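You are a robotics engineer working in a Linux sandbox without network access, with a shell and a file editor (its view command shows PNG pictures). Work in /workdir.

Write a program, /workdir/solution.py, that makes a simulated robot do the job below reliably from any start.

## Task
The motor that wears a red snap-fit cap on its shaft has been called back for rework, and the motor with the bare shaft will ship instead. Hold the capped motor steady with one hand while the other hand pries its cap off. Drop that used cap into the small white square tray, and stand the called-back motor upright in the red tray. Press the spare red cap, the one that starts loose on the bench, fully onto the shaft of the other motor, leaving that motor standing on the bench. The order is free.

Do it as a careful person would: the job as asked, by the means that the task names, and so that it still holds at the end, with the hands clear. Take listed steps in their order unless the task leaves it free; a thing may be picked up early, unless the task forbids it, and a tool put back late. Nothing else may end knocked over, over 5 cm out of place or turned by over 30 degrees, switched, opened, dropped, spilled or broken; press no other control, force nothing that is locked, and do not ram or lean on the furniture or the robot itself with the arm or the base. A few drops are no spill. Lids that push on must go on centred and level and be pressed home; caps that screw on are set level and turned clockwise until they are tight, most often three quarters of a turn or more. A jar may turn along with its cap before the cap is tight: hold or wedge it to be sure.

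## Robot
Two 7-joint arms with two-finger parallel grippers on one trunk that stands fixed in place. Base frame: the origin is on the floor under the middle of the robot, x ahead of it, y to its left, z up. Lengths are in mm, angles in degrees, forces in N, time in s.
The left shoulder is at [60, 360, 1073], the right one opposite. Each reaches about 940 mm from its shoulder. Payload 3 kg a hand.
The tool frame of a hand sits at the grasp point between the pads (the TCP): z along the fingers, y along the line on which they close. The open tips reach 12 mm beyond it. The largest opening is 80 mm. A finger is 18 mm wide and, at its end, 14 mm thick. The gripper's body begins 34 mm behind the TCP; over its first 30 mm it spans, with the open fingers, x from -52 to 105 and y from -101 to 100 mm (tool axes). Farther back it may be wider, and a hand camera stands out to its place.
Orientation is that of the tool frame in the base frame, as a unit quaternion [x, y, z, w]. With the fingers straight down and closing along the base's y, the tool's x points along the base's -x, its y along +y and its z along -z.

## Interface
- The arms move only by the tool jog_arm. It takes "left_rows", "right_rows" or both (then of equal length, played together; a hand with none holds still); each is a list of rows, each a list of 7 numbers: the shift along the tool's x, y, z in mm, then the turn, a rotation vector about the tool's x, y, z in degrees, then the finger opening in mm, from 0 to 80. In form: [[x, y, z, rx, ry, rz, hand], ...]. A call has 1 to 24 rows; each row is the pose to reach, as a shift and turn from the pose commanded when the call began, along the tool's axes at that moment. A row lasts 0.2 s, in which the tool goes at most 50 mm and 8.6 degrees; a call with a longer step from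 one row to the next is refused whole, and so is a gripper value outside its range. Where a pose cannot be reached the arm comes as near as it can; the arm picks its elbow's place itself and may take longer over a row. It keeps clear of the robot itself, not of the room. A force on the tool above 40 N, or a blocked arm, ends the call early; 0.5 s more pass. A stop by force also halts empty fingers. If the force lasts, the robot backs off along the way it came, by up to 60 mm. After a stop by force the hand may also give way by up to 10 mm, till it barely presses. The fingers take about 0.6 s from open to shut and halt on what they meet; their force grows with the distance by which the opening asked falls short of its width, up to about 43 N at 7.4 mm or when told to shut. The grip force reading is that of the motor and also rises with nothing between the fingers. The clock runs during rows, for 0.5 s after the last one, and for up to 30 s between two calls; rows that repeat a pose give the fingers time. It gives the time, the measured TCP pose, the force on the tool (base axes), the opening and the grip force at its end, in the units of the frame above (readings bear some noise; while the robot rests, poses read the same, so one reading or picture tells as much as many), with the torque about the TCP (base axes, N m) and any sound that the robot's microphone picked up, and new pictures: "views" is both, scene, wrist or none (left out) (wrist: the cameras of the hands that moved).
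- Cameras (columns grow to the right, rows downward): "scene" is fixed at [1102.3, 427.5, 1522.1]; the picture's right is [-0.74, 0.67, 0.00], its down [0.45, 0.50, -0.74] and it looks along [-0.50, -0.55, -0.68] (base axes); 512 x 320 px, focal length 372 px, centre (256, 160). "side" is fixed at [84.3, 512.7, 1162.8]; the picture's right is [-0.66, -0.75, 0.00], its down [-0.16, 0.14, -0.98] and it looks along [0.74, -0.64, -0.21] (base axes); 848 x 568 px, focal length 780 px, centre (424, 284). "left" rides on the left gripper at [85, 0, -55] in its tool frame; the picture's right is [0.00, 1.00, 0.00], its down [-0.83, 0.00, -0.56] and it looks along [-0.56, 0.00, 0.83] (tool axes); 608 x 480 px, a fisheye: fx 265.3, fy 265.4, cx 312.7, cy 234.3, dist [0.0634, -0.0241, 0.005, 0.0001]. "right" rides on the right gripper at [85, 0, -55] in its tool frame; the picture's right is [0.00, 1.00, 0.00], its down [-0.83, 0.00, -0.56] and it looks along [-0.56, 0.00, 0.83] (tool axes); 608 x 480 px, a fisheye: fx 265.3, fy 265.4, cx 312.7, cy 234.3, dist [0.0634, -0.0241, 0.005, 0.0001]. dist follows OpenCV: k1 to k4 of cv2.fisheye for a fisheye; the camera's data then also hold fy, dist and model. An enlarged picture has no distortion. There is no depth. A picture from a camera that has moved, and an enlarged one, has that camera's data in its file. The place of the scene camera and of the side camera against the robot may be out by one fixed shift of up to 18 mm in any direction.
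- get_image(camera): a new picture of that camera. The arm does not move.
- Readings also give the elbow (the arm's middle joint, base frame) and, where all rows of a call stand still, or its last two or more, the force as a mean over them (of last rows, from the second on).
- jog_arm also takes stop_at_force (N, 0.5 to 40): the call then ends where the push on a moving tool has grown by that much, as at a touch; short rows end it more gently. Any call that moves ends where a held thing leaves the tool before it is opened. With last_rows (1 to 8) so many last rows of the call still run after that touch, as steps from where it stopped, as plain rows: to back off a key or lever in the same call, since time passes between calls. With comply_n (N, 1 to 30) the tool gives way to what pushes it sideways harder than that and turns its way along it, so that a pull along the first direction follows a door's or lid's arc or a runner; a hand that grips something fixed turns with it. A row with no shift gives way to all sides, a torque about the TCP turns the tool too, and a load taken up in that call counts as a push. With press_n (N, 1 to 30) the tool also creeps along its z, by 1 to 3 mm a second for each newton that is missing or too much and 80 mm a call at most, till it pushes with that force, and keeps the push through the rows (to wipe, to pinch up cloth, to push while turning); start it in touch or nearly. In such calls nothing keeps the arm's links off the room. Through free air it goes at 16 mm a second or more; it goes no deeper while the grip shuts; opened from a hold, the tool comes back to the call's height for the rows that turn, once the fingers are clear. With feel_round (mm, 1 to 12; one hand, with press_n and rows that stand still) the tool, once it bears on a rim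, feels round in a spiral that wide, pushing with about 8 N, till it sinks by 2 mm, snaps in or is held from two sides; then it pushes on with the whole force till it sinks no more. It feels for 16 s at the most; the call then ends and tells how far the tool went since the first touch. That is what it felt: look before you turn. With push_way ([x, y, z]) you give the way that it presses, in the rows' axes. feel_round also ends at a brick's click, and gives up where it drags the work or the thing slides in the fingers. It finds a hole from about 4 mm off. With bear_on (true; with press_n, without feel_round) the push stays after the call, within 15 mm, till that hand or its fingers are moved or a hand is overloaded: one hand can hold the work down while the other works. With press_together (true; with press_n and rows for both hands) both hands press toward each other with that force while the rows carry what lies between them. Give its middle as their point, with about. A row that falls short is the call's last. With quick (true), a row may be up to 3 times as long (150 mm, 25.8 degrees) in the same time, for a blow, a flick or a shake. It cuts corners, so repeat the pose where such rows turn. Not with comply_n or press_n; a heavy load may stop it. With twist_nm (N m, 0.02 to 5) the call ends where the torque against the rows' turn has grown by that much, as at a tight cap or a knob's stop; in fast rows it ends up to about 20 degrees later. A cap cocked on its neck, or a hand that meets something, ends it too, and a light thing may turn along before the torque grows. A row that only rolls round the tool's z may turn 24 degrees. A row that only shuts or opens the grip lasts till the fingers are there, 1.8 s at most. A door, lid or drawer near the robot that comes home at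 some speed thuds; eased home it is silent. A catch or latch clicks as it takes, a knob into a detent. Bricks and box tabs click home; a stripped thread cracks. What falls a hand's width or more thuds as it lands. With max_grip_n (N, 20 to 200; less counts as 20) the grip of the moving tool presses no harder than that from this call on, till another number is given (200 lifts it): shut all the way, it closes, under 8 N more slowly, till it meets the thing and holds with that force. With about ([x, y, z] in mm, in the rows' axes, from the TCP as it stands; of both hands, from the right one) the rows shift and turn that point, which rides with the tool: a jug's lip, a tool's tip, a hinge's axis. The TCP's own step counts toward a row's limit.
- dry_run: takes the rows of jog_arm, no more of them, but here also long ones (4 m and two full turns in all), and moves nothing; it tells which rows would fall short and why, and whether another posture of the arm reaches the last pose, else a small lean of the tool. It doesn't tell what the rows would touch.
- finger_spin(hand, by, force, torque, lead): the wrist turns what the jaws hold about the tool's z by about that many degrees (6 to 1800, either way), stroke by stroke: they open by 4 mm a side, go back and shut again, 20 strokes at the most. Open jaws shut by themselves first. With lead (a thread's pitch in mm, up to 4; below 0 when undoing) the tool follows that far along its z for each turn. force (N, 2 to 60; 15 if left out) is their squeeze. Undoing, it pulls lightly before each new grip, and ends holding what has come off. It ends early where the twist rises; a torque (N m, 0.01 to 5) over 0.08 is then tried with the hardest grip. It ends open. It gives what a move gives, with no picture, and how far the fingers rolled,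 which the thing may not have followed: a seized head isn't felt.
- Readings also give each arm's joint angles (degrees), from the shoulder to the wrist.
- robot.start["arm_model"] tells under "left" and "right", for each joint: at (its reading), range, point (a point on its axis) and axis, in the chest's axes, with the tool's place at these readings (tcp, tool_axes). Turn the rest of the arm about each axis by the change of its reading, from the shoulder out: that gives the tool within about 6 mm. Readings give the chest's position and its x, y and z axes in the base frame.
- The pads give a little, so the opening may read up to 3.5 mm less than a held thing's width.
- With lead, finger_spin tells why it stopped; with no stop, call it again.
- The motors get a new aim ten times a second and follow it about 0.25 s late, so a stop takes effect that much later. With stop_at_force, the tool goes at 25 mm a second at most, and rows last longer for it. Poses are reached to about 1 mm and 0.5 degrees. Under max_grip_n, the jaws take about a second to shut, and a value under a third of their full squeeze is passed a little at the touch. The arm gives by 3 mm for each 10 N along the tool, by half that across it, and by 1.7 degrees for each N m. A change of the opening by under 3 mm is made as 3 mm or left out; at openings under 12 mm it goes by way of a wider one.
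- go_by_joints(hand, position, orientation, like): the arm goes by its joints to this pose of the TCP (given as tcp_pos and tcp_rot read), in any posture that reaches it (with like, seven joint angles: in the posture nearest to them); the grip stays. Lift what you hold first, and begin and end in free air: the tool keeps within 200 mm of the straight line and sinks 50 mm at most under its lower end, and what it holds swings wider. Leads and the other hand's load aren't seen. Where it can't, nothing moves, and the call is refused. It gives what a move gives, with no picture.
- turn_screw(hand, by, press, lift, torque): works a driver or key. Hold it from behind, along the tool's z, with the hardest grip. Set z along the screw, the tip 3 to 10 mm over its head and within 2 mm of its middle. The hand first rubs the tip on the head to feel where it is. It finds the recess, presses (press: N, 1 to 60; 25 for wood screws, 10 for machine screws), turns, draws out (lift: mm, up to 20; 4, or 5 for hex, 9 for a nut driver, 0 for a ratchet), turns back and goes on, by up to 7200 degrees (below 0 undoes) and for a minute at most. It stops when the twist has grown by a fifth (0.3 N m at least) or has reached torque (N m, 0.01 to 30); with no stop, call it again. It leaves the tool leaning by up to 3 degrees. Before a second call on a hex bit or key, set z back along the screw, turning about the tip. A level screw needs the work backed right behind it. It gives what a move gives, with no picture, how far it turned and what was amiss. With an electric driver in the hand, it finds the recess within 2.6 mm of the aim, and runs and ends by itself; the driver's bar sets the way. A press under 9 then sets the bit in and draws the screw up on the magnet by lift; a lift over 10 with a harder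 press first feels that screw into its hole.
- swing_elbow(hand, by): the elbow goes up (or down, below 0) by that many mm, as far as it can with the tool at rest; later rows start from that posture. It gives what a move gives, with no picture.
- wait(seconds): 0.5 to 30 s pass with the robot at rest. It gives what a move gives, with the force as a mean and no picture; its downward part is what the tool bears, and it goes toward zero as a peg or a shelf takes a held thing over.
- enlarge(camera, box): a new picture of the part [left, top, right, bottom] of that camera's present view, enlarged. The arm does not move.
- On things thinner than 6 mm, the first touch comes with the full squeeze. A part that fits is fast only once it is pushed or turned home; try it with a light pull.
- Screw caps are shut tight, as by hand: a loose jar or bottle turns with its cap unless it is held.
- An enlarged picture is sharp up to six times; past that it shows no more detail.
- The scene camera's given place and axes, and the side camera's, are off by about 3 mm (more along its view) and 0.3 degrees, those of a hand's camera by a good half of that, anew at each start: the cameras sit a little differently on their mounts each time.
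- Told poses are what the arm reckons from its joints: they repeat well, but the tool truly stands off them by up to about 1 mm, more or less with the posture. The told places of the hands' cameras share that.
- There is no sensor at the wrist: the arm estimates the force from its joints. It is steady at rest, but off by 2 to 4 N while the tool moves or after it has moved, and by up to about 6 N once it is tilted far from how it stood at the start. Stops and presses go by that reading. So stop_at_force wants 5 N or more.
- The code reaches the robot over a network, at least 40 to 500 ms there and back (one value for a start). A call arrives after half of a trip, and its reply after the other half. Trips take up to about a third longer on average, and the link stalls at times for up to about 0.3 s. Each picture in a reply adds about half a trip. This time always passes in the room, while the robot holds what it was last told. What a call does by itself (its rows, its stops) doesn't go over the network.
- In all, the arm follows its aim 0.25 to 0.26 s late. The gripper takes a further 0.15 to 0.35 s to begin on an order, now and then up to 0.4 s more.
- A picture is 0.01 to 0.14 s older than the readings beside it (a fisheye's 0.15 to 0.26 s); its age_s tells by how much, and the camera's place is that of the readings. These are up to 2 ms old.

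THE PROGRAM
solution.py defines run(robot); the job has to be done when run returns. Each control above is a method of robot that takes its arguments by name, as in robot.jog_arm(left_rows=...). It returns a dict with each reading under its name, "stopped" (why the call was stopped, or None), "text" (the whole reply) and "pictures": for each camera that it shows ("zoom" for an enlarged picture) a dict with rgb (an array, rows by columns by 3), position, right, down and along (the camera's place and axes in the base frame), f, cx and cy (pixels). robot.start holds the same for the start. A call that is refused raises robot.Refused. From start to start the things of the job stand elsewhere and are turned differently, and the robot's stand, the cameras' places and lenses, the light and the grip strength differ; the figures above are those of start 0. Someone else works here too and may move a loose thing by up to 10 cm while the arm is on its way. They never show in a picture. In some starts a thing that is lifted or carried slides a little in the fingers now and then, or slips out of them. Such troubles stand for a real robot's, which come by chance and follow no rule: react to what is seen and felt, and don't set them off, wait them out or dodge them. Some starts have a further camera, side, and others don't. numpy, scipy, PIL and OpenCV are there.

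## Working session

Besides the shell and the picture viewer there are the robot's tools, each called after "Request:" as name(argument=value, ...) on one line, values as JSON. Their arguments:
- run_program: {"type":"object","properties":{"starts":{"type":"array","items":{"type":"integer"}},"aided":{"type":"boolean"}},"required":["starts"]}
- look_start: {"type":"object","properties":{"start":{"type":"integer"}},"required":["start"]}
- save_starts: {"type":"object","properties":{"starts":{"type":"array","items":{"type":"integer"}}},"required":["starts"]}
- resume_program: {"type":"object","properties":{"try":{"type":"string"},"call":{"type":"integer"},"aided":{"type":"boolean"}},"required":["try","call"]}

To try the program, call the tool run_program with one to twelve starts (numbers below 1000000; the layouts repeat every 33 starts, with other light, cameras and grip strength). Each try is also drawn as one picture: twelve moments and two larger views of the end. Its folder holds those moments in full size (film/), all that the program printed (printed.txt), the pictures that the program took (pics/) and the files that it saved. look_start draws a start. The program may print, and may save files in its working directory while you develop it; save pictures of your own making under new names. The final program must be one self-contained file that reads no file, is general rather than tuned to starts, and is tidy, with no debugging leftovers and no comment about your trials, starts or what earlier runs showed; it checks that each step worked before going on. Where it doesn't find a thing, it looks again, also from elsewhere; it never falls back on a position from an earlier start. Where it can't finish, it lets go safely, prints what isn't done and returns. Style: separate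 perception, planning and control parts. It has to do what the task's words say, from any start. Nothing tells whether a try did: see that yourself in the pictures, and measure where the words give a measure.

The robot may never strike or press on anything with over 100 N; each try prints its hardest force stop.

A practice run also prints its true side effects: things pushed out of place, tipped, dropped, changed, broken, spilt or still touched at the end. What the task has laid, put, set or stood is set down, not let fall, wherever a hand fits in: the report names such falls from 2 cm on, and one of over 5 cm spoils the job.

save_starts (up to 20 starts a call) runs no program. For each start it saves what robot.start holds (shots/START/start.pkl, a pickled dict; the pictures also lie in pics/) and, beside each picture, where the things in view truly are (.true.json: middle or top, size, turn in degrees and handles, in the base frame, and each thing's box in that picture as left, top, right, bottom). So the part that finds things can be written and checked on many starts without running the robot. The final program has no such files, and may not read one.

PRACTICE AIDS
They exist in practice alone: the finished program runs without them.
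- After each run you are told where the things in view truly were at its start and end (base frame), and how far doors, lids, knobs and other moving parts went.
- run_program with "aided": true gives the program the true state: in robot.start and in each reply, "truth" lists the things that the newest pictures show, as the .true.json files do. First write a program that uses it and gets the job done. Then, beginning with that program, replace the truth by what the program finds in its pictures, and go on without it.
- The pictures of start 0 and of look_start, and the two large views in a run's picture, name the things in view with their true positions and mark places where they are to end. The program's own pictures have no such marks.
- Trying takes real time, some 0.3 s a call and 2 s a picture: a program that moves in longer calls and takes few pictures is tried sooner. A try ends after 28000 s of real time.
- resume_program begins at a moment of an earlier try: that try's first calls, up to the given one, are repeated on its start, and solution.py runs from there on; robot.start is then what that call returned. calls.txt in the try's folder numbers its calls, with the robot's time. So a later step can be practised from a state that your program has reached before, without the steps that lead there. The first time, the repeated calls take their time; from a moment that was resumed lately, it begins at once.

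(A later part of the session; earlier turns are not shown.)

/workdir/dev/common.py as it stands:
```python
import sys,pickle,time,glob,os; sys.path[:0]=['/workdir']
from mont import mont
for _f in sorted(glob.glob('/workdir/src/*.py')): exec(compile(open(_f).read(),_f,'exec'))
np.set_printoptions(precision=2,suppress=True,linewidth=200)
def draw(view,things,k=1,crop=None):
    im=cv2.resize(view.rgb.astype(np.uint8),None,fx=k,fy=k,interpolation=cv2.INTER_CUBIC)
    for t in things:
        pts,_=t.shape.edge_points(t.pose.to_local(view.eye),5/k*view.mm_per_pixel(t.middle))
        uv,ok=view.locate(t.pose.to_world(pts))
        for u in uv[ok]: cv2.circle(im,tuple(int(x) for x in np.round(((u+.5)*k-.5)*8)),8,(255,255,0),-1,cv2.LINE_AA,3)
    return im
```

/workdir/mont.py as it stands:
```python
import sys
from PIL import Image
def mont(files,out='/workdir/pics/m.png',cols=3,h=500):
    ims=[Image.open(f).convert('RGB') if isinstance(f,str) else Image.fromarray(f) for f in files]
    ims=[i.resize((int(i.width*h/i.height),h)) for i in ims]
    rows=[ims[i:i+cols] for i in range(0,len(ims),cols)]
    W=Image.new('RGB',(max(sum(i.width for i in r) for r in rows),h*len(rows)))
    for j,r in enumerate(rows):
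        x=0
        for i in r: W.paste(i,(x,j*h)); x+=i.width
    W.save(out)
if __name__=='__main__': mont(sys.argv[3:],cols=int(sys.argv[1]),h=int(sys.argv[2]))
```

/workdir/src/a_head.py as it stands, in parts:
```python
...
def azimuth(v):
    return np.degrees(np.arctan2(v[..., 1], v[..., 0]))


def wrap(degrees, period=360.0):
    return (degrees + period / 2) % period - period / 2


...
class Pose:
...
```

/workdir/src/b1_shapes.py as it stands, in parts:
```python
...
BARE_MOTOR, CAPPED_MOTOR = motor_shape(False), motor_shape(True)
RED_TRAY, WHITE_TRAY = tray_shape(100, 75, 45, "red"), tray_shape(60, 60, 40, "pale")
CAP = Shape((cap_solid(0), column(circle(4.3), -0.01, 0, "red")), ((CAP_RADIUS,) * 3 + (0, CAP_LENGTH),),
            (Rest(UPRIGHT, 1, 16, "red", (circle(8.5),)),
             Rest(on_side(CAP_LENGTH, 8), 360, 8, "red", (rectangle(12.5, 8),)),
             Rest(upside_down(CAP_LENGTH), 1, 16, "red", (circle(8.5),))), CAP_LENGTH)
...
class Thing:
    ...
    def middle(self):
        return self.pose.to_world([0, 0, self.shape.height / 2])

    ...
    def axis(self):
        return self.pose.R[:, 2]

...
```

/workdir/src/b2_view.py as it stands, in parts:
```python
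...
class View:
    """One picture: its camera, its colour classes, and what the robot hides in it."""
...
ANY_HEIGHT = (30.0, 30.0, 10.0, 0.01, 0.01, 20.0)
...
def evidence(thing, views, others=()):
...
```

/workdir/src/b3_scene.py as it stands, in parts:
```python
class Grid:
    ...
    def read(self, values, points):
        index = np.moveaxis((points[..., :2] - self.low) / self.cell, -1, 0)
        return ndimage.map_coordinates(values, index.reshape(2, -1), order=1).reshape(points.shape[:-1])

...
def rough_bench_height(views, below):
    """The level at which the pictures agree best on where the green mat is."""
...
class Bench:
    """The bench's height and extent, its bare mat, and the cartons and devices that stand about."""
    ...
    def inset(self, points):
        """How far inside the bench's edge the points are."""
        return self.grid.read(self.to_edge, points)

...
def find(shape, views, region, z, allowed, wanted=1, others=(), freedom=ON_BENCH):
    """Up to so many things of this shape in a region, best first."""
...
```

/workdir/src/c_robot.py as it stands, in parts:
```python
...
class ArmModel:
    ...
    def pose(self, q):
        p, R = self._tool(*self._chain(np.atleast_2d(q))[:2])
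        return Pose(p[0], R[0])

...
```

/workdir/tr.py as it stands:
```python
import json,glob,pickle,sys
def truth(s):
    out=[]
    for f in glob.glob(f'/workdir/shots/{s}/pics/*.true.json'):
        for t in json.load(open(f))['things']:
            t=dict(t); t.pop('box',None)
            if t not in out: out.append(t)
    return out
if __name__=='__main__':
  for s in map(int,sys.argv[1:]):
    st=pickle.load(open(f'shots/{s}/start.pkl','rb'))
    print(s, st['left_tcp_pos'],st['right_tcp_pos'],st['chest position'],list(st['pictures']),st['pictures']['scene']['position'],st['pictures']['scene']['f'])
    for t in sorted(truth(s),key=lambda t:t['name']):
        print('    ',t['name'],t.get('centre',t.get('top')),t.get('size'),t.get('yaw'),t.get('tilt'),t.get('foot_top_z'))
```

Request:
run_program(starts=[0,4,5,7,8,17,18,20,21,27,30,32], aided=true)

```text
start 0: the program ran to its end; ended at 36 s after 18 calls; force stops 0; side effects: none; picture: runs/009_start0/film.png
truly, at the start (base frame, mm): finished motor middle [855.0, 176.0, 841.0], turned -110.0 degrees; shaft cap middle [854.0, 176.0, 903.0], turned -110.0 degrees; white counting cup middle [832.0, -357.0, 819.0], turned 105.0 degrees; red rework tray top [858.0, 37.0, 803.0], turned 178.0 degrees; finished motor middle [657.0, 44.0, 841.0], turned 20.0 degrees; motor shaft middle [657.0, 43.0, 899.0], turned to 0.0 degrees (shut 0.0, open 360.0)
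truly, at the end (base frame, mm): finished motor middle [855.0, 176.0, 841.0], turned -110.0 degrees; shaft cap middle [854.0, 176.0, 903.0], turned -110.0 degrees; white counting cup middle [832.0, -357.0, 819.0], turned 105.0 degrees; red rework tray top [858.0, 37.0, 803.0], turned 178.0 degrees; finished motor middle [657.0, 44.0, 841.0], turned 20.0 degrees; motor shaft middle [657.0, 43.0, 899.0], turned to 0.0 degrees (shut 0.0, open 360.0); red rework tray middle [858.0, 37.0, 821.0], turned 178.0 degrees; shaft cap middle [886.0, -122.0, 811.0], turned 88.0 degrees; packing bench left drawer middle [808.0, -9.0, 688.0], slid to 0.0 (shut 0.0, open 340.0)
truly, parts that move: motor shaft turns from 0 (shut) to 360 (open) degrees: 0 at the start, 0 to 0 on the way, 0 at the end; front carton flap turns from 0 (shut) to 150 (open) degrees: 125.9 at the start, 125.9 to 125.9 on the way, 125.9 at the end; packing bench left drawer slides from 0 (shut) to 340 (open) mm: 0 at the start, 0 to 0 on the way, 0 at the end; front carton flap turns from 0 (shut) to 150 (open) degrees: 125.9 at the start, 125.9 to 125.9 on the way, 125.9 at the end; back carton flap turns from 0 (shut) to 150 (open) degrees: 126.7 at the start, 126.7 to 126.7 on the way, 126.7 at the end; front carton flap turns from 0 (shut) to 150 (open) degrees: 121.9 at the start, 121.9 to 121.9 on the way, 121.9 at the end
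813.7 54.48192501068115

start 4: the program ran to its end; ended at 27 s after 19 calls; force stops 0; side effects: none; picture: runs/009_start4/film.png
truly, at the start (base frame, mm): finished motor middle [516.0, 508.0, 838.0], turned 147.0 degrees; shaft cap middle [517.0, 509.0, 900.0], turned 147.0 degrees; white counting cup middle [894.0, 233.0, 816.0], turned -33.0 degrees; red rework tray top [645.0, 685.0, 800.0], turned -136.0 degrees; finished motor middle [735.0, 430.0, 838.0], turned -46.0 degrees; motor shaft middle [734.0, 429.0, 895.0], turned to -0.0 degrees (shut 0.0, open 360.0); front carton flap middle [881.0, 2.0, 981.0], turned to 142.5 degrees (shut 0.0, open 150.0); shaft cap middle [711.0, 494.0, 808.0], turned 129.0 degrees; red rework tray middle [644.0, 685.0, 818.0], turned -136.0 degrees
truly, at the end (base frame, mm): finished motor middle [516.0, 508.0, 838.0], turned 147.0 degrees; shaft cap middle [517.0, 509.0, 900.0], turned 147.0 degrees; white counting cup middle [894.0, 233.0, 816.0], turned -33.0 degrees; red rework tray top [645.0, 685.0, 800.0], turned -136.0 degrees; finished motor middle [735.0, 430.0, 838.0], turned -46.0 degrees; red rework tray middle [644.0, 685.0, 818.0], turned -136.0 degrees; motor shaft middle [734.0, 429.0, 895.0], turned to -0.0 degrees (shut 0.0, open 360.0)
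truly, parts that move: motor shaft turns from 0 (shut) to 360 (open) degrees: -0 at the start, -0 to -0 on the way, -0 at the end; front carton flap turns from 0 (shut) to 150 (open) degrees: 142.5 at the start, 142.5 to 142.5 on the way, 142.5 at the end; packing bench left drawer slides from 0 (shut) to 340 (open) mm: 0 at the start, 0 to 0 on the way, 0 at the end; blow-off box blow button slides from 0 (shut) to 4 (open) mm: -0 at the start, -0 to -0 on the way, -0 at the end; back carton flap turns from 0 (shut) to 150 (open) degrees: 147.5 at the start, 147.5 to 147.5 on the way, 147.5 at the end
796.4000000000001 42.528961181640625

start 5: the program ran to its end; ended at 33 s after 18 calls; force stops 0; side effects: none; picture: runs/009_start5/film.png
truly, at the start (base frame, mm): finished motor middle [723.0, 90.0, 835.0], turned -171.0 degrees; shaft cap middle [723.0, 91.0, 897.0], turned -171.0 degrees; white counting cup middle [879.0, -369.0, 813.0], turned -174.0 degrees; red rework tray top [841.0, 131.0, 797.0], turned -83.0 degrees; finished motor middle [647.0, -245.0, 835.0], turned -145.0 degrees; motor shaft middle [646.0, -244.0, 892.0], turned to -0.0 degrees (shut 0.0, open 360.0); front carton flap middle [742.0, -542.0, 976.0], turned to 148.5 degrees (shut 0.0, open 150.0); red rework tray middle [841.0, 131.0, 815.0], turned -83.0 degrees
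truly, at the end (base frame, mm): finished motor middle [723.0, 90.0, 835.0], turned -171.0 degrees; shaft cap middle [723.0, 91.0, 897.0], turned -171.0 degrees; white counting cup middle [879.0, -369.0, 813.0], turned -174.0 degrees; red rework tray top [841.0, 131.0, 797.0], turned -83.0 degrees; finished motor middle [647.0, -245.0, 835.0], turned -145.0 degrees; motor shaft middle [646.0, -244.0, 892.0], turned to -0.0 degrees (shut 0.0, open 360.0); shaft cap middle [864.0, -36.0, 805.0], turned 96.0 degrees; red rework tray middle [841.0, 131.0, 815.0], turned -83.0 degrees; packing bench left drawer middle [770.0, 64.0, 682.0], slid to 0.0 (shut 0.0, open 340.0)
truly, parts that move: motor shaft turns from 0 (shut) to 360 (open) degrees: -0 at the start, -0 to -0 on the way, -0 at the end; front carton flap turns from 0 (shut) to 150 (open) degrees: 148.5 at the start, 148.5 to 148.5 on the way, 148.5 at the end; blow-off box blow button slides from 0 (shut) to 4 (open) mm: -0 at the start, -0 to -0 on the way, -0 at the end; front carton flap turns from 0 (shut) to 150 (open) degrees: 148.5 at the start, 148.5 to 148.5 on the way, 148.5 at the end; back carton flap turns from 0 (shut) to 150 (open) degrees: 147.8 at the start, 147.8 to 147.8 on the way, 147.8 at the end; front carton flap turns from 0 (shut) to 150 (open) degrees: 146.5 at the start, 146.5 to 146.5 on the way, 146.5 at the end; packing bench left drawer slides from 0 (shut) to 340 (open) mm: 0 at the start, 0 to 0 on the way, 0 at the end
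799.5999999999999 49.45656156539917

start 7: the program ran to its end; ended at 28 s after 18 calls; force stops 0; side effects: none; picture: runs/009_start7/film.png
truly, at the start (base frame, mm): finished motor middle [724.0, 188.0, 846.0], turned -54.0 degrees; shaft cap middle [723.0, 187.0, 908.0], turned -54.0 degrees; white counting cup middle [815.0, -135.0, 824.0], turned -63.0 degrees; red rework tray top [893.0, 163.0, 808.0], turned -174.0 degrees; finished motor middle [774.0, 19.0, 846.0], turned 99.0 degrees; motor shaft middle [775.0, 19.0, 903.0], turned to -0.0 degrees (shut 0.0, open 360.0); shaft cap middle [871.0, -10.0, 816.0], turned 96.0 degrees; front carton flap middle [751.0, -516.0, 989.0], turned to 143.7 degrees (shut 0.0, open 150.0)
truly, at the end (base frame, mm): finished motor middle [724.0, 188.0, 846.0], turned -54.0 degrees; shaft cap middle [723.0, 187.0, 908.0], turned -54.0 degrees; white counting cup middle [815.0, -135.0, 824.0], turned -63.0 degrees; red rework tray top [893.0, 163.0, 808.0], turned -174.0 degrees; finished motor middle [774.0, 19.0, 846.0], turned 99.0 degrees; motor shaft middle [775.0, 19.0, 903.0], turned to -0.0 degrees (shut 0.0, open 360.0); shaft cap middle [871.0, -10.0, 816.0], turned 96.0 degrees; red rework tray middle [893.0, 163.0, 826.0], turned -174.0 degrees; packing bench left drawer middle [728.0, 85.0, 693.0], slid to 49.1 (shut 0.0, open 340.0)
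truly, parts that move: motor shaft turns from 0 (shut) to 360 (open) degrees: -0 at the start, -0 to -0 on the way, -0 at the end; front carton flap turns from 0 (shut) to 150 (open) degrees: 143.7 at the start, 143.7 to 143.7 on the way, 143.7 at the end; blow-off box blow button slides from 0 (shut) to 4 (open) mm: -0 at the start, -0 to -0 on the way, -0 at the end; packing bench left drawer slides from 0 (shut) to 340 (open) mm: 49.1 at the start, 49.1 to 49.1 on the way, 49.1 at the end; front carton flap turns from 0 (shut) to 150 (open) degrees: 143.7 at the start, 143.7 to 143.7 on the way, 143.7 at the end; back carton flap turns from 0 (shut) to 150 (open) degrees: 126.8 at the start, 126.8 to 126.8 on the way, 126.8 at the end; front carton flap turns from 0 (shut) to 150 (open) degrees: 122.8 at the start, 122.8 to 122.8 on the way, 122.8 at the end
814.4000000000001 43.80210280418396

start 8: the program ran to its end; ended at 37 s after 18 calls; force stops 0; side effects: none; picture: runs/009_start8/film.png
truly, at the start (base frame, mm): finished motor middle [589.0, 261.0, 846.0], turned 46.0 degrees; shaft cap middle [590.0, 260.0, 908.0], turned 46.0 degrees; white counting cup middle [643.0, -416.0, 824.0], turned 86.0 degrees; red rework tray top [867.0, 61.0, 808.0], turned -180.0 degrees; finished motor middle [605.0, -223.0, 846.0], turned -45.0 degrees; motor shaft middle [604.0, -224.0, 904.0], turned to 0.0 degrees (shut 0.0, open 360.0); blow-off box blow button middle [768.0, 519.0, 858.0], slid to -0.0 (shut 0.0, open 4.0); desiccant sachet middle [886.0, 231.0, 809.0]; red rework tray middle [867.0, 61.0, 827.0], turned -180.0 degrees; blow-off box power switch middle [761.0, 601.0, 858.0], turned to 0.0 degrees (shut 0.0, open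 90.0); front carton flap middle [658.0, -601.0, 991.0], turned to 140.5 degrees (shut 0.0, open 150.0)
truly, at the end (base frame, mm): finished motor middle [589.0, 261.0, 846.0], turned 46.0 degrees; shaft cap middle [590.0, 260.0, 908.0], turned 46.0 degrees; white counting cup middle [643.0, -416.0, 824.0], turned 86.0 degrees; red rework tray top [867.0, 61.0, 808.0], turned -180.0 degrees; finished motor middle [605.0, -223.0, 846.0], turned -45.0 degrees; motor shaft middle [604.0, -224.0, 904.0], turned to 0.0 degrees (shut 0.0, open 360.0); shaft cap middle [828.0, -110.0, 817.0], turned 90.0 degrees; red rework tray middle [867.0, 61.0, 827.0], turned -180.0 degrees; packing bench left drawer middle [745.0, 0.0, 694.0], slid to 0.0 (shut 0.0, open 340.0)
truly, parts that move: motor shaft turns from 0 (shut) to 360 (open) degrees: 0 at the start, 0 to 0 on the way, 0 at the end; blow-off box blow button slides from 0 (shut) to 4 (open) mm: -0 at the start, -0 to -0 on the way, -0 at the end; blow-off box power switch turns from 0 (shut) to 90 (open) degrees: 0 at the start, 0 to 0 on the way, 0 at the end; front carton flap turns from 0 (shut) to 150 (open) degrees: 140.5 at the start, 140.5 to 140.5 on the way, 140.5 at the end; packing bench left drawer slides from 0 (shut) to 340 (open) mm: 0 at the start, 0 to 0 on the way, 0 at the end; front carton flap turns from 0 (shut) to 150 (open) degrees: 140.5 at the start, 140.5 to 140.5 on the way, 140.5 at the end; back carton flap turns from 0 (shut) to 150 (open) degrees: 147.5 at the start, 147.5 to 147.5 on the way, 147.5 at the end; front carton flap turns from 0 (shut) to 150 (open) degrees: 123.9 at the start, 123.9 to 123.9 on the way, 123.9 at the end
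808.5999999999999 53.286423444747925

start 17: the program ran to its end; ended at 32 s after 19 calls; force stops 0; side effects: none; picture: runs/009_start17/film.png
truly, at the start (base frame, mm): finished motor middle [399.0, 611.0, 842.0], turned 105.0 degrees; shaft cap middle [400.0, 611.0, 904.0], turned 105.0 degrees; white counting cup middle [661.0, 279.0, 820.0], turned -44.0 degrees; red rework tray top [543.0, 704.0, 842.0], turned 134.0 degrees; finished motor middle [410.0, 485.0, 842.0], turned 76.0 degrees; motor shaft middle [411.0, 485.0, 900.0], turned to 0.0 degrees (shut 0.0, open 360.0); red rework tray middle [543.0, 704.0, 824.0], turned 134.0 degrees; shaft cap middle [681.0, 533.0, 813.0], turned 133.0 degrees; packing bench left drawer middle [545.0, 557.0, 690.0], slid to 0.0 (shut 0.0, open 340.0); desiccant sachet middle [486.0, 839.0, 803.0]; front carton flap middle [891.0, 59.0, 990.0], turned to 132.0 degrees (shut 0.0, open 150.0)
truly, at the end (base frame, mm): finished motor middle [399.0, 611.0, 842.0], turned 105.0 degrees; shaft cap middle [400.0, 611.0, 904.0], turned 105.0 degrees; white counting cup middle [661.0, 279.0, 820.0], turned -44.0 degrees; red rework tray top [543.0, 704.0, 842.0], turned 134.0 degrees; finished motor middle [410.0, 485.0, 842.0], turned 76.0 degrees; motor shaft middle [411.0, 485.0, 900.0], turned to 0.0 degrees (shut 0.0, open 360.0); red rework tray middle [543.0, 704.0, 824.0], turned 134.0 degrees; shaft cap middle [681.0, 533.0, 813.0], turned 133.0 degrees
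truly, parts that move: motor shaft turns from 0 (shut) to 360 (open) degrees: 0 at the start, 0 to 0 on the way, 0 at the end; packing bench left drawer slides from 0 (shut) to 340 (open) mm: 0 at the start, 0 to 0 on the way, 0 at the end; front carton flap turns from 0 (shut) to 150 (open) degrees: 132 at the start, 132 to 132 on the way, 132 at the end; blow-off box blow button slides from 0 (shut) to 4 (open) mm: -0 at the start, -0 to -0 on the way, -0 at the end; back carton flap turns from 0 (shut) to 150 (open) degrees: 135.3 at the start, 135.3 to 135.3 on the way, 135.3 at the end
802.5999999999999 49.96738648414612

start 18: the program ran to its end; ended at 27 s after 18 calls; force stops 0; side effects: none; picture: runs/009_start18/film.png
truly, at the start (base frame, mm): finished motor middle [556.0, -407.0, 850.0], turned 154.0 degrees; shaft cap middle [557.0, -406.0, 912.0], turned 154.0 degrees; white counting cup middle [397.0, -921.0, 828.0], turned 43.0 degrees; red rework tray top [701.0, -535.0, 812.0], turned 140.0 degrees; finished motor middle [400.0, -527.0, 850.0], turned -88.0 degrees; motor shaft middle [399.0, -527.0, 908.0], turned to -0.0 degrees (shut 0.0, open 360.0); shaft cap middle [562.0, -640.0, 820.0], turned 50.0 degrees
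truly, at the end (base frame, mm): finished motor middle [556.0, -407.0, 850.0], turned 154.0 degrees; shaft cap middle [557.0, -406.0, 912.0], turned 154.0 degrees; white counting cup middle [397.0, -921.0, 828.0], turned 43.0 degrees; red rework tray top [701.0, -535.0, 812.0], turned 140.0 degrees; finished motor middle [400.0, -527.0, 850.0], turned -88.0 degrees; red rework tray middle [701.0, -535.0, 830.0], turned 140.0 degrees; desiccant sachet middle [824.0, -416.0, 812.0]; motor shaft middle [399.0, -527.0, 908.0], turned to -0.0 degrees (shut 0.0, open 360.0); shaft cap middle [562.0, -640.0, 820.0], turned 50.0 degrees; desiccant sachet middle [909.0, -486.0, 812.0]; test record middle [824.0, -715.0, 808.0], its own corners [[799.0, -589.0, 808.0], [697.0, -696.0, 808.0], [850.0, -841.0, 808.0], [951.0, -733.0, 808.0]], 100% lying open; packing bench left drawer middle [545.0, -485.0, 697.0], slid to 29.1 (shut 0.0, open 340.0); desiccant sachet middle [994.0, -556.0, 812.0]
truly, parts that move: motor shaft turns from 0 (shut) to 360 (open) degrees: -0 at the start, -0 to -0 on the way, -0 at the end; back carton flap turns from 0 (shut) to 150 (open) degrees: 135.3 at the start, 135.3 to 135.3 on the way, 135.3 at the end; front carton flap turns from 0 (shut) to 150 (open) degrees: 121 at the start, 121 to 121 on the way, 121 at the end; front carton flap turns from 0 (shut) to 150 (open) degrees: 143.1 at the start, 143.1 to 143.1 on the way, 143.1 at the end; back carton flap turns from 0 (shut) to 150 (open) degrees: 135.3 at the start, 135.3 to 135.3 on the way, 135.3 at the end; back carton flap turns from 0 (shut) to 150 (open) degrees: 141.8 at the start, 141.8 to 141.8 on the way, 141.8 at the end; packing bench left drawer slides from 0 (shut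) to 340 (open) mm: 29.1 at the start, 29.1 to 29.1 on the way, 29.1 at the end
808.5 43.8787682056427

start 20: the program ran to its end; ended at 28 s after 19 calls; force stops 0; side effects: none; picture: runs/009_start20/film.png
truly, at the start (base frame, mm): finished motor middle [751.0, 237.0, 842.0], turned 63.0 degrees; shaft cap middle [752.0, 237.0, 904.0], turned 63.0 degrees; white counting cup middle [604.0, -406.0, 820.0], turned -101.0 degrees; red rework tray top [890.0, 46.0, 804.0], turned 177.0 degrees; finished motor middle [649.0, -244.0, 842.0], turned -24.0 degrees; motor shaft middle [648.0, -245.0, 900.0], turned to -0.0 degrees (shut 0.0, open 360.0); front carton flap middle [639.0, -600.0, 989.0], turned to 135.3 degrees (shut 0.0, open 150.0)
truly, at the end (base frame, mm): finished motor middle [751.0, 237.0, 842.0], turned 63.0 degrees; shaft cap middle [752.0, 237.0, 904.0], turned 63.0 degrees; white counting cup middle [604.0, -406.0, 820.0], turned -101.0 degrees; red rework tray top [890.0, 46.0, 804.0], turned 177.0 degrees; finished motor middle [649.0, -244.0, 842.0], turned -24.0 degrees; motor shaft middle [648.0, -245.0, 900.0], turned to -0.0 degrees (shut 0.0, open 360.0); shaft cap middle [840.0, -121.0, 813.0], turned 87.0 degrees; red rework tray middle [890.0, 46.0, 823.0], turned 177.0 degrees; packing bench left drawer middle [764.0, -6.0, 690.0], slid to 0.0 (shut 0.0, open 340.0); desiccant sachet middle [920.0, 215.0, 805.0]
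truly, parts that move: motor shaft turns from 0 (shut) to 360 (open) degrees: -0 at the start, -0 to -0 on the way, -0 at the end; front carton flap turns from 0 (shut) to 150 (open) degrees: 135.3 at the start, 135.3 to 135.3 on the way, 135.3 at the end; back carton flap turns from 0 (shut) to 150 (open) degrees: 145.3 at the start, 145.3 to 145.3 on the way, 145.3 at the end; packing bench left drawer slides from 0 (shut) to 340 (open) mm: 0 at the start, 0 to 0 on the way, 0 at the end; blow-off box blow button slides from 0 (shut) to 4 (open) mm: -0 at the start, -0 to -0 on the way, -0 at the end; blow-off box power switch turns from 0 (shut) to 90 (open) degrees: 0 at the start, 0 to 0 on the way, 0 at the end; front carton flap turns from 0 (shut) to 150 (open) degrees: 135.3 at the start, 135.3 to 135.3 on the way, 135.3 at the end; front carton flap turns from 0 (shut) to 150 (open) degrees: 143.4 at the start, 143.4 to 143.4 on the way, 143.4 at the end
814.8 47.073817014694214

start 21: the program ran to its end; ended at 32 s after 19 calls; force stops 0; side effects: none; picture: runs/009_start21/film.png
truly, at the start (base frame, mm): finished motor middle [385.0, 818.0, 840.0], turned 43.0 degrees; shaft cap middle [386.0, 817.0, 902.0], turned 43.0 degrees; white counting cup middle [730.0, 408.0, 818.0], turned -91.0 degrees; red rework tray top [541.0, 796.0, 802.0], turned -130.0 degrees; finished motor middle [338.0, 643.0, 840.0], turned -35.0 degrees; motor shaft middle [337.0, 643.0, 898.0], turned to -0.0 degrees (shut 0.0, open 360.0); front carton flap middle [908.0, 209.0, 989.0], turned to 128.7 degrees (shut 0.0, open 150.0); shaft cap middle [645.0, 655.0, 811.0], turned 140.0 degrees; packing bench left drawer middle [464.0,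 613.0, 687.0], slid to 66.3 (shut 0.0, open 340.0); red rework tray middle [541.0, 796.0, 821.0], turned -130.0 degrees
truly, at the end (base frame, mm): finished motor middle [385.0, 818.0, 840.0], turned 43.0 degrees; shaft cap middle [386.0, 817.0, 902.0], turned 43.0 degrees; white counting cup middle [730.0, 408.0, 818.0], turned -91.0 degrees; red rework tray top [541.0, 796.0, 802.0], turned -130.0 degrees; finished motor middle [338.0, 643.0, 840.0], turned -35.0 degrees; motor shaft middle [337.0, 643.0, 898.0], turned to -0.0 degrees (shut 0.0, open 360.0); shaft cap middle [645.0, 655.0, 811.0], turned 140.0 degrees; red rework tray middle [541.0, 796.0, 821.0], turned -130.0 degrees
truly, parts that move: motor shaft turns from 0 (shut) to 360 (open) degrees: -0 at the start, -0 to -0 on the way, -0 at the end; front carton flap turns from 0 (shut) to 150 (open) degrees: 128.7 at the start, 128.7 to 128.7 on the way, 128.7 at the end; packing bench left drawer slides from 0 (shut) to 340 (open) mm: 66.3 at the start, 66.3 to 66.3 on the way, 66.3 at the end; blow-off box blow button slides from 0 (shut) to 4 (open) mm: -0 at the start, -0 to -0 on the way, -0 at the end; back carton flap turns from 0 (shut) to 150 (open) degrees: 135.3 at the start, 135.3 to 135.3 on the way, 135.3 at the end
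811.5 50.194676637649536

start 27: the program ran to its end; ended at 32 s after 18 calls; force stops 0; side effects: none; picture: runs/009_start27/film.png
truly, at the start (base frame, mm): finished motor middle [685.0, 296.0, 833.0], turned -34.0 degrees; shaft cap middle [685.0, 295.0, 895.0], turned -34.0 degrees; white counting cup middle [942.0, -120.0, 811.0], turned -164.0 degrees; red rework tray top [888.0, 173.0, 795.0], turned -176.0 degrees; finished motor middle [705.0, 0.0, 833.0], turned -147.0 degrees; motor shaft middle [705.0, 1.0, 891.0], turned to 0.0 degrees (shut 0.0, open 360.0); shaft cap middle [882.0, -10.0, 803.0], turned 96.0 degrees; front carton flap middle [768.0, -515.0, 984.0], turned to 122.4 degrees (shut 0.0, open 150.0); back carton flap middle [924.0, -498.0, 981.0], turned to 131.2 degrees (shut 0.0, open 150.0); shipping carton middle [844.0, -507.0, 873.0], turned -84.0 degrees
truly, at the end (base frame, mm): finished motor middle [685.0, 296.0, 833.0], turned -34.0 degrees; shaft cap middle [685.0, 295.0, 895.0], turned -34.0 degrees; white counting cup middle [942.0, -120.0, 811.0], turned -164.0 degrees; red rework tray top [888.0, 173.0, 795.0], turned -176.0 degrees; finished motor middle [705.0, 0.0, 833.0], turned -147.0 degrees; motor shaft middle [705.0, 1.0, 891.0], turned to 0.0 degrees (shut 0.0, open 360.0); shaft cap middle [882.0, -10.0, 803.0], turned 96.0 degrees; front carton flap middle [768.0, -515.0, 984.0], turned to 122.4 degrees (shut 0.0, open 150.0); red rework tray middle [888.0, 173.0, 813.0], turned -176.0 degrees; back carton flap middle [924.0, -498.0, 981.0], turned to 131.2 degrees (shut 0.0, open 150.0)
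truly, parts that move: motor shaft turns from 0 (shut) to 360 (open) degrees: 0 at the start, 0 to 0 on the way, 0 at the end; front carton flap turns from 0 (shut) to 150 (open) degrees: 122.4 at the start, 122.4 to 122.4 on the way, 122.4 at the end; back carton flap turns from 0 (shut) to 150 (open) degrees: 131.2 at the start, 131.2 to 131.2 on the way, 131.2 at the end; blow-off box blow button slides from 0 (shut) to 4 (open) mm: -0 at the start, -0 to -0 on the way, -0 at the end; blow-off box power switch turns from 0 (shut) to 90 (open) degrees: 0 at the start, 0 to 0 on the way, 0 at the end; packing bench left drawer slides from 0 (shut) to 340 (open) mm: 0 at the start, 0 to 0 on the way, 0 at the end; front carton flap turns from 0 (shut) to 150 (open) degrees: 122.4 at the start, 122.4 to 122.4 on the way, 122.4 at the end; front carton flap turns from 0 (shut) to 150 (open) degrees: 139 at the start, 139 to 139 on the way, 139 at the end
798.8 52.44996476173401

start 30: the program ran to its end; ended at 29 s after 19 calls; force stops 0; side effects: none; picture: runs/009_start30/film.png
truly, at the start (base frame, mm): finished motor middle [741.0, 150.0, 844.0], turned 102.0 degrees; shaft cap middle [742.0, 150.0, 906.0], turned 102.0 degrees; white counting cup middle [598.0, -501.0, 822.0], turned -90.0 degrees; red rework tray top [796.0, -28.0, 806.0], turned -9.0 degrees; finished motor middle [642.0, -204.0, 844.0], turned 99.0 degrees; motor shaft middle [643.0, -204.0, 902.0], turned to -0.0 degrees (shut 0.0, open 360.0); front carton flap middle [632.0, -681.0, 995.0], turned to 119.4 degrees (shut 0.0, open 150.0); shaft cap middle [838.0, -206.0, 814.0], turned 85.0 degrees
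truly, at the end (base frame, mm): finished motor middle [741.0, 150.0, 844.0], turned 102.0 degrees; shaft cap middle [742.0, 150.0, 906.0], turned 102.0 degrees; white counting cup middle [598.0, -501.0, 822.0], turned -90.0 degrees; red rework tray top [796.0, -28.0, 806.0], turned -9.0 degrees; finished motor middle [642.0, -204.0, 844.0], turned 99.0 degrees; motor shaft middle [643.0, -204.0, 902.0], turned to -0.0 degrees (shut 0.0, open 360.0); shaft cap middle [838.0, -206.0, 814.0], turned 85.0 degrees; red rework tray middle [796.0, -28.0, 824.0], turned -9.0 degrees; front carton flap middle [632.0, -681.0, 995.0], turned to 119.4 degrees (shut 0.0, open 150.0); packing bench left drawer middle [765.0, -90.0, 691.0], slid to 0.0 (shut 0.0, open 340.0)
truly, parts that move: motor shaft turns from 0 (shut) to 360 (open) degrees: -0 at the start, -0 to -0 on the way, -0 at the end; front carton flap turns from 0 (shut) to 150 (open) degrees: 119.4 at the start, 119.4 to 119.4 on the way, 119.4 at the end; back carton flap turns from 0 (shut) to 150 (open) degrees: 126.5 at the start, 126.5 to 126.5 on the way, 126.5 at the end; packing bench left drawer slides from 0 (shut) to 340 (open) mm: 0 at the start, 0 to 0 on the way, 0 at the end; blow-off box blow button slides from 0 (shut) to 4 (open) mm: -0 at the start, -0 to -0 on the way, -0 at the end; blow-off box power switch turns from 0 (shut) to 90 (open) degrees: 0 at the start, 0 to 0 on the way, 0 at the end; back carton flap turns from 0 (shut) to 150 (open) degrees: 126.5 at the start, 126.5 to 126.5 on the way, 126.5 at the end; front carton flap turns from 0 (shut) to 150 (open) degrees: 119.4 at the start, 119.4 to 119.4 on the way, 119.4 at the end
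804.0 46.52588963508606

start 32: the program ran to its end; ended at 26 s after 19 calls; force stops 0; side effects: none; picture: runs/009_start32/film.png
truly, at the start (base frame, mm): finished motor middle [832.0, 266.0, 848.0], turned -98.0 degrees; shaft cap middle [831.0, 266.0, 910.0], turned -98.0 degrees; white counting cup middle [899.0, -415.0, 826.0], turned -139.0 degrees; red rework tray top [774.0, 39.0, 810.0], turned -100.0 degrees; finished motor middle [809.0, -210.0, 848.0], turned 155.0 degrees; motor shaft middle [810.0, -209.0, 906.0], turned to 0.0 degrees (shut 0.0, open 360.0); front carton flap middle [771.0, -616.0, 996.0], turned to 132.2 degrees (shut 0.0, open 150.0); shaft cap middle [926.0, -121.0, 818.0], turned 92.0 degrees; shipping carton middle [851.0, -614.0, 888.0], turned -88.0 degrees; red rework tray middle [774.0, 39.0, 828.0], turned -100.0 degrees; back carton flap middle [927.0, -611.0, 1000.0], turned to 119.9 degrees (shut 0.0, open 150.0)
truly, at the end (base frame, mm): finished motor middle [832.0, 266.0, 848.0], turned -98.0 degrees; shaft cap middle [831.0, 266.0, 910.0], turned -98.0 degrees; white counting cup middle [899.0, -415.0, 826.0], turned -139.0 degrees; red rework tray top [774.0, 39.0, 810.0], turned -100.0 degrees; finished motor middle [809.0, -210.0, 848.0], turned 155.0 degrees; red rework tray middle [774.0, 39.0, 828.0], turned -100.0 degrees; motor shaft middle [810.0, -209.0, 906.0], turned to 0.0 degrees (shut 0.0, open 360.0); shaft cap middle [926.0, -121.0, 818.0], turned 92.0 degrees; stapler arm middle [787.0, -17.0, 710.0], turned to -0.0 degrees (shut 0.0, open 9.0); packing bench left drawer middle [775.0, -16.0, 695.0], slid to 65.8 (shut 0.0, open 340.0); stapler middle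 [787.0, -15.0, 685.0], turned -88.0 degrees
truly, parts that move: motor shaft turns from 0 (shut) to 360 (open) degrees: 0 at the start, 0 to 0 on the way, 0 at the end; front carton flap turns from 0 (shut) to 150 (open) degrees: 132.2 at the start, 132.2 to 132.2 on the way, 132.2 at the end; back carton flap turns from 0 (shut) to 150 (open) degrees: 119.9 at the start, 119.9 to 119.9 on the way, 119.9 at the end; blow-off box blow button slides from 0 (shut) to 4 (open) mm: -0 at the start, -0 to -0 on the way, -0 at the end; blow-off box power switch turns from 0 (shut) to 90 (open) degrees: 0 at the start, 0 to 0 on the way, 0 at the end; blow-off box guard lid turns from 0 (shut) to 100 (open) degrees: -0 at the start, -0 to -0 on the way, -0 at the end; stapler arm turns from 0 (shut) to 9 (open) degrees: -0 at the start, -0 to -0 on the way, -0 at the end; packing bench left drawer slides from 0 (shut) to 340 (open) mm: 65.8 at the start, 65.8 to 65.8 on the way, 65.8 at the end
810.4000000000001 43.48924016952515
```

```bash
cd /workdir && ls runs/009_start0 runs/009_start0/pics runs/009_start0/film | head -50; cat runs/009_start0/printed.txt | cut -c1-200 | head; cat >> dev/common.py <<'E'
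def load_views(path):
    out=[]
    for d in pickle.load(open(path,'rb')):
        v=View.__new__(View); v.__dict__.update(d); v.rgb=v.rgb.astype(np.float32); v.camera=Pose(*v.camera); out.append(v)
    return out
E
cat > dev/t9.py <<'E'
exec(open('/workdir/dev/common.py').read())
V=load_views(f'/workdir/runs/009_start{sys.argv[1]}/views.pkl')
mont([v.rgb.astype(np.uint8) for v in V[1:]],cols=3,h=440)
E
python dev/t9.py 8
```

```text
runs/009_start0:
calls.txt
film
film.png
pics
printed.txt
solution.py
views.pkl

runs/009_start0/film:
00_0s.png
01_8s.png
02_8s.png
03_14s.png
04_14s.png
05_20s.png
06_20s.png
07_26s.png
08_26s.png
09_31s.png
10_31s.png
11_36s.png

runs/009_start0/pics:
000_left.json
000_left.png
000_right.json
000_right.png
000_scene.json
000_scene.png
000_side.json
000_side.png
006_left.json
006_left.png
012_right.json
012_right.png
016_right.json
016_right.png
019_right.json
019_right.png
023_right.json
023_right.png
813.7 54.48192501068115
```

View /workdir/pics/m.png

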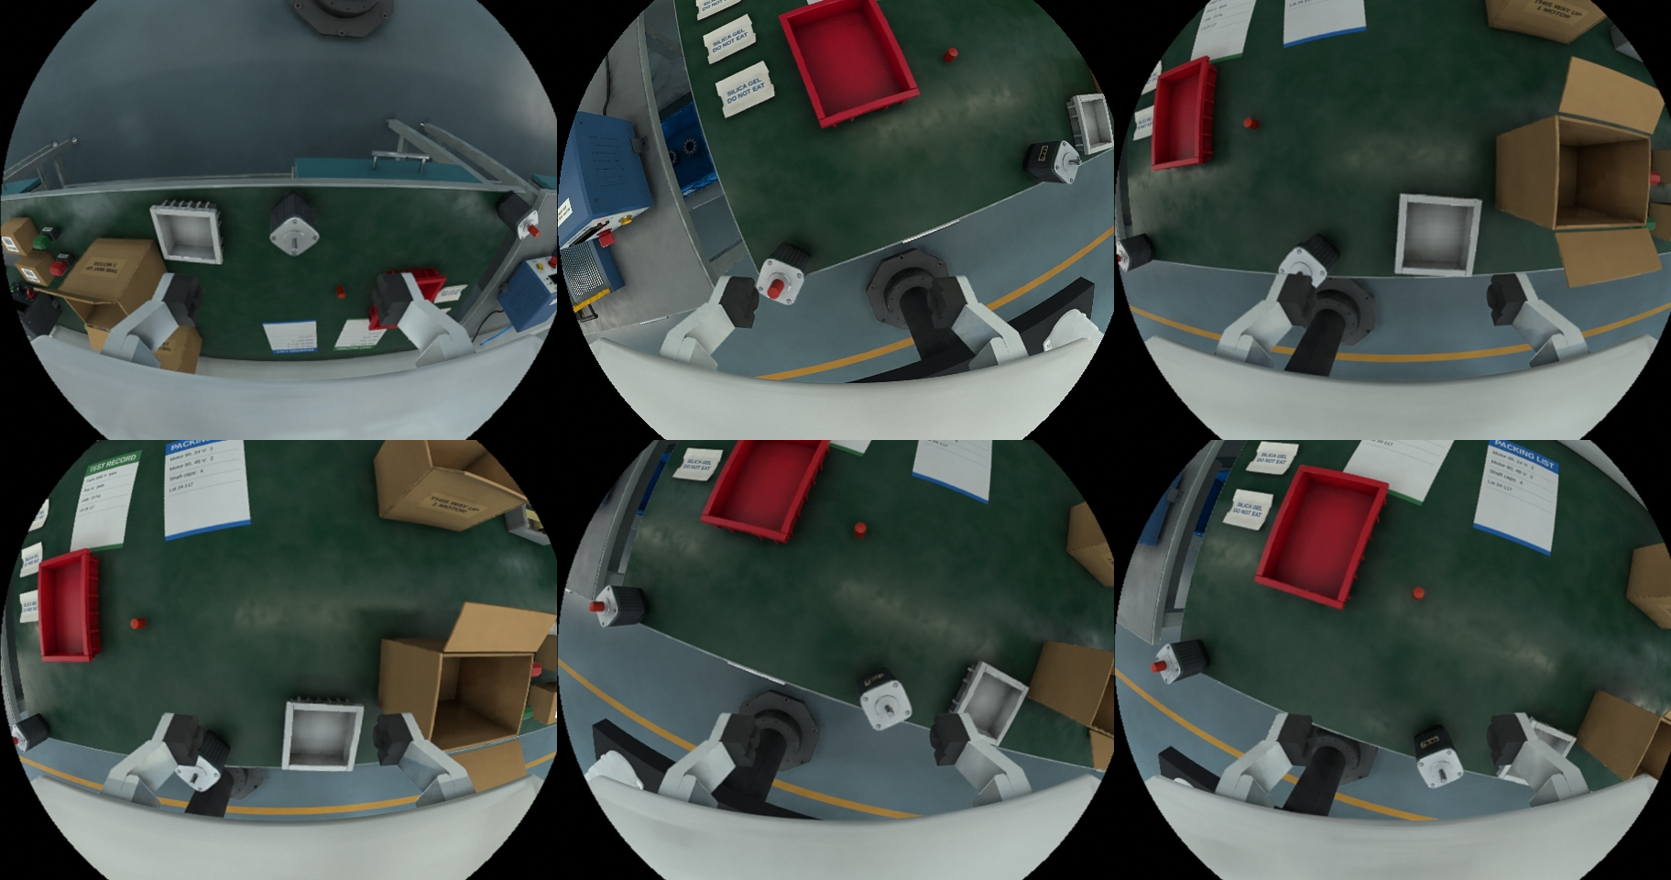

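```bash
cd /workdir && cat > dev/t10.py <<'E'
exec(open('/workdir/dev/common.py').read())
from tr import truth
CAPS={0:(886,-122),5:(864,-36),8:(828,-110),20:(840,-121)}
def T(s):
    t=truth(s); B=[x for x in t if x['name']=='finished motor'][0]['foot_top_z'][0]
    g=lambda n:[(np.array(x.get('centre',x.get('top'))[:2]),x.get('yaw')) for x in t if x['name']==n and (n!='shaft cap' or x['centre'][2]<B+50)]
    return B,{'m':g('finished motor'),'t':g('red rework tray'),'w':g('white counting cup'),'c':g('shaft cap') or [(np.array(CAPS[s]),0)]}
if __name__=='__main__':
  for s in map(int,sys.argv[1:]):
    V=load_views(f'/workdir/runs/009_start{s}/views.pkl'); B,tt=T(s); t0=time.time()
    z=rough_bench_height(V,1080); b=Bench(V,z); print('start',s,'z err',z-B,'t',round(time.time()-t0,1))
    xy=b.grid.xy[b.to_edge>-60]; region=(xy.min(0),xy.max(0))
    allowed=lambda p:b.inset(p)>-40 and min(np.linalg.norm(p-[60,y,1073]) for y in(-360,360))<1050
    others=[]
    for k,shape,n in (('t',RED_TRAY,1),('m',BARE_MOTOR,2),('w',WHITE_TRAY,1),('c',CAP,1)):
        t0=time.time(); F=find(shape,V,region,z,allowed,n+1,others,ANY_HEIGHT); line=f'  {k} {time.time()-t0:.1f}s'
        for f in F:
            p,y=min(tt[k],key=lambda x:np.linalg.norm(x[0]-f.middle[:2])); e=evidence(f,V,others)
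            line+=f' | {np.round(np.r_[f.middle[:2]-p,f.middle[2]-shape.height/2-B],1)} {wrap(azimuth(f.pose.R[:,0])-y,90):.0f} ax{f.axis[2]:.0f} e{e.edges:.2f} c{e.colour:.2f} s{e.score:.2f}'+(' CAPPED' if f.shape is CAPPED_MOTOR else '')
        print(line); others+=F[:n]
E
python dev/t10.py 0 4 5 7 8 17 18 20 21 27 30 32
```

```text
start 0 z err 6.0 t 1.3
  t 1.5s | [ 0.3 -0.8 -2.4] -0 ax1 e0.91 c0.95 s0.87
  m 2.6s | [ 0.7 -1.1 -0.7] -0 ax1 e0.83 c0.81 s0.68 | [-0.8 -0.2 -0.4] -0 ax1 e0.84 c0.71 s0.59 CAPPED
  w 2.0s | [-0.1 -4.1  1.5] 0 ax1 e0.70 c0.90 s0.63
  c 3.0s | [ 0.4 -1.  -1.2] 1 ax1 e0.93 c0.81 s0.76
start 4 z err -1.0 t 1.3
  t 1.7s | [-0.3  1.  -3.2] 0 ax1 e0.89 c0.90 s0.80
  m 2.9s | [ 0.   0.3 -1.5] -0 ax1 e0.79 c0.80 s0.64 | [ 1.6  1.5 -2.5] 1 ax1 e0.81 c0.75 s0.61 CAPPED
  w 2.5s | [ 0.3  2.1 -1.5] -0 ax1 e0.91 c0.87 s0.79
  c 3.2s | [ 1.3  1.3 -1.3] -36 ax1 e0.93 c0.57 s0.53
start 5 z err 2.0 t 1.3
  t 1.0s | [ 0.   0.4 -2.8] -0 ax1 e0.78 c0.91 s0.71
  m 2.6s | [ 0.3  0.7 -1.8] 0 ax1 e0.79 c0.76 s0.60 | [ 0.2  1.2 -1.3] 0 ax1 e0.72 c0.83 s0.59 CAPPED
  w 2.0s | [ 1.4  1.3 -0.9] 1 ax1 e0.88 c0.84 s0.74
  c 2.4s | [ 1.3  0.9 -1.2] 2 ax1 e0.91 c0.74 s0.68
start 7 z err 1.0 t 1.2
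  t 1.3s | [-0.1  1.1 -2.3] 0 ax1 e0.86 c0.91 s0.78
  m 2.6s | [ 2.1  0.4 -0.8] -0 ax1 e0.81 c0.77 s0.62 | [ 0.1 -0.4 -0.6] -0 ax1 e0.77 c0.75 s0.57 CAPPED
  w 2.0s | [ 0.4  0.4 -2.3] -0 ax1 e0.86 c0.87 s0.74
  c 2.6s | [ 2.1  0.7 -1. ] -5 ax1 e0.94 c0.75 s0.71
start 8 z err 1.0 t 1.2
  t 1.3s | [-1.5 -0.9 -1.3] 0 ax1 e0.91 c0.95 s0.87
  m 2.8s | [-1.7 -0.8 -0.5] 0 ax1 e0.78 c0.78 s0.61 | [ 0.2 -1.1 -1.5] 0 ax1 e0.80 c0.56 s0.45 CAPPED
  w 2.3s | [-0.5  1.1 -0.9] 0 ax1 e0.91 c0.80 s0.72
  c 2.4s | [-0.7  0.7 -0.4] 1 ax1 e0.93 c0.74 s0.69
start 17 z err 0.0 t 1.3
  t 1.5s | [1.2 3.  0.1] 0 ax-1 e0.79 c0.94 s0.74
  m 3.2s | [ 0.8  1.8 -2.4] 0 ax1 e0.79 c0.81 s0.64 CAPPED | [ 0.2  1.4 -2.6] -1 ax1 e0.76 c0.69 s0.53
  w 2.7s | [ 1.4  0.3 -4. ] 0 ax1 e0.88 c0.76 s0.68
  c 3.2s | [ 0.9  2.9 -1.9] 44 ax1 e0.85 c0.74 s0.63
start 18 z err 2.0 t 1.3
  t 1.8s | [-0.7 -0.6 -3.9] 0 ax1 e0.89 c0.97 s0.87
  m 3.3s | [ 0.7  0.9 -3.1] -0 ax1 e0.83 c0.79 s0.66 CAPPED | [-1.5 -0.6 -3.8] -0 ax1 e0.80 c0.77 s0.62
  w 2.6s | [ 0.9 -0.3 -1. ] 0 ax1 e0.90 c0.82 s0.75
  c 3.3s | [-0.4 -1.3 -2.4] -42 ax1 e0.95 c0.81 s0.77
start 20 z err 0.0 t 1.3
  t 1.7s | [ 0.2 -0.6 -1. ] -0 ax1 e0.87 c0.95 s0.82
  m 2.8s | [ 0.1 -0.8 -0.8] 0 ax1 e0.78 c0.83 s0.65 | [ 1.1  0.7 -2.1] 0 ax1 e0.76 c0.73 s0.56 CAPPED
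  w 2.1s | [ 1.8 -1.1 -1.7] -0 ax1 e0.88 c0.79 s0.69
  c 2.8s | [ 1.4 -0.1 -0.5] 2 ax1 e0.89 c0.74 s0.65
start 21 z err 2.0 t 1.2
  t 1.9s | [ 0.8  0.8 -1.2] -0 ax1 e0.87 c0.94 s0.82
  m 3.2s | [-1.3  0.  -2.7] 0 ax1 e0.83 c0.83 s0.69 | [ 1.1  0.8 -1.7] -0 ax1 e0.81 c0.82 s0.67 CAPPED
  w 2.5s | [ 1.1  0.3 -2.7] 1 ax1 e0.89 c0.86 s0.76
  c 3.6s | [ 0.7  1.6 -1.4] 43 ax1 e0.89 c0.69 s0.62
start 27 z err 4.0 t 1.2
  t 1.3s | [-0.   1.2 -1.5] -0 ax1 e0.88 c0.96 s0.84
  m 2.4s | [ 0.6  1.4 -1.5] 0 ax1 e0.82 c0.85 s0.70 | [ 0.9  0.2 -2.1] -0 ax1 e0.78 c0.80 s0.63 CAPPED
  w 2.1s | [-0.3  1.1 -1.9] 1 ax1 e0.90 c0.88 s0.79
  c 2.5s | [ 0.8  1.6 -0.7] -8 ax1 e0.95 c0.74 s0.70
start 30 z err 3.0 t 1.3
  t 1.6s | [ 0.4  0.1 -1.6] 0 ax1 e0.92 c0.94 s0.87
  m 2.7s | [ 2.8  0.1 -1. ] 0 ax1 e0.82 c0.85 s0.70 | [ 2.1  0.1 -1.2] 1 ax1 e0.79 c0.72 s0.57 CAPPED
  w 2.1s | [ 1.7 -0.6 -1.6] -0 ax1 e0.89 c0.77 s0.68
  c 2.5s | [ 1.7 -0.  -0.6] 3 ax1 e0.94 c0.77 s0.73
start 32 z err 4.0 t 1.3
  t 0.9s | [-0.3  2.  -1.9] -0 ax1 e0.88 c0.95 s0.83
  m 2.5s | [ 0.8  3.  -1.7] 0 ax1 e0.79 c0.83 s0.66 | [-0.3  3.9 -4.2] -0 ax1 e0.76 c0.76 s0.58 CAPPED
  w 1.6s | [-0.   2.2 -2.6] 0 ax1 e0.90 c0.90 s0.81
  c 2.2s | [ 0.2  2.2 -1.9] 0 ax1 e0.93 c0.70 s0.65
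```

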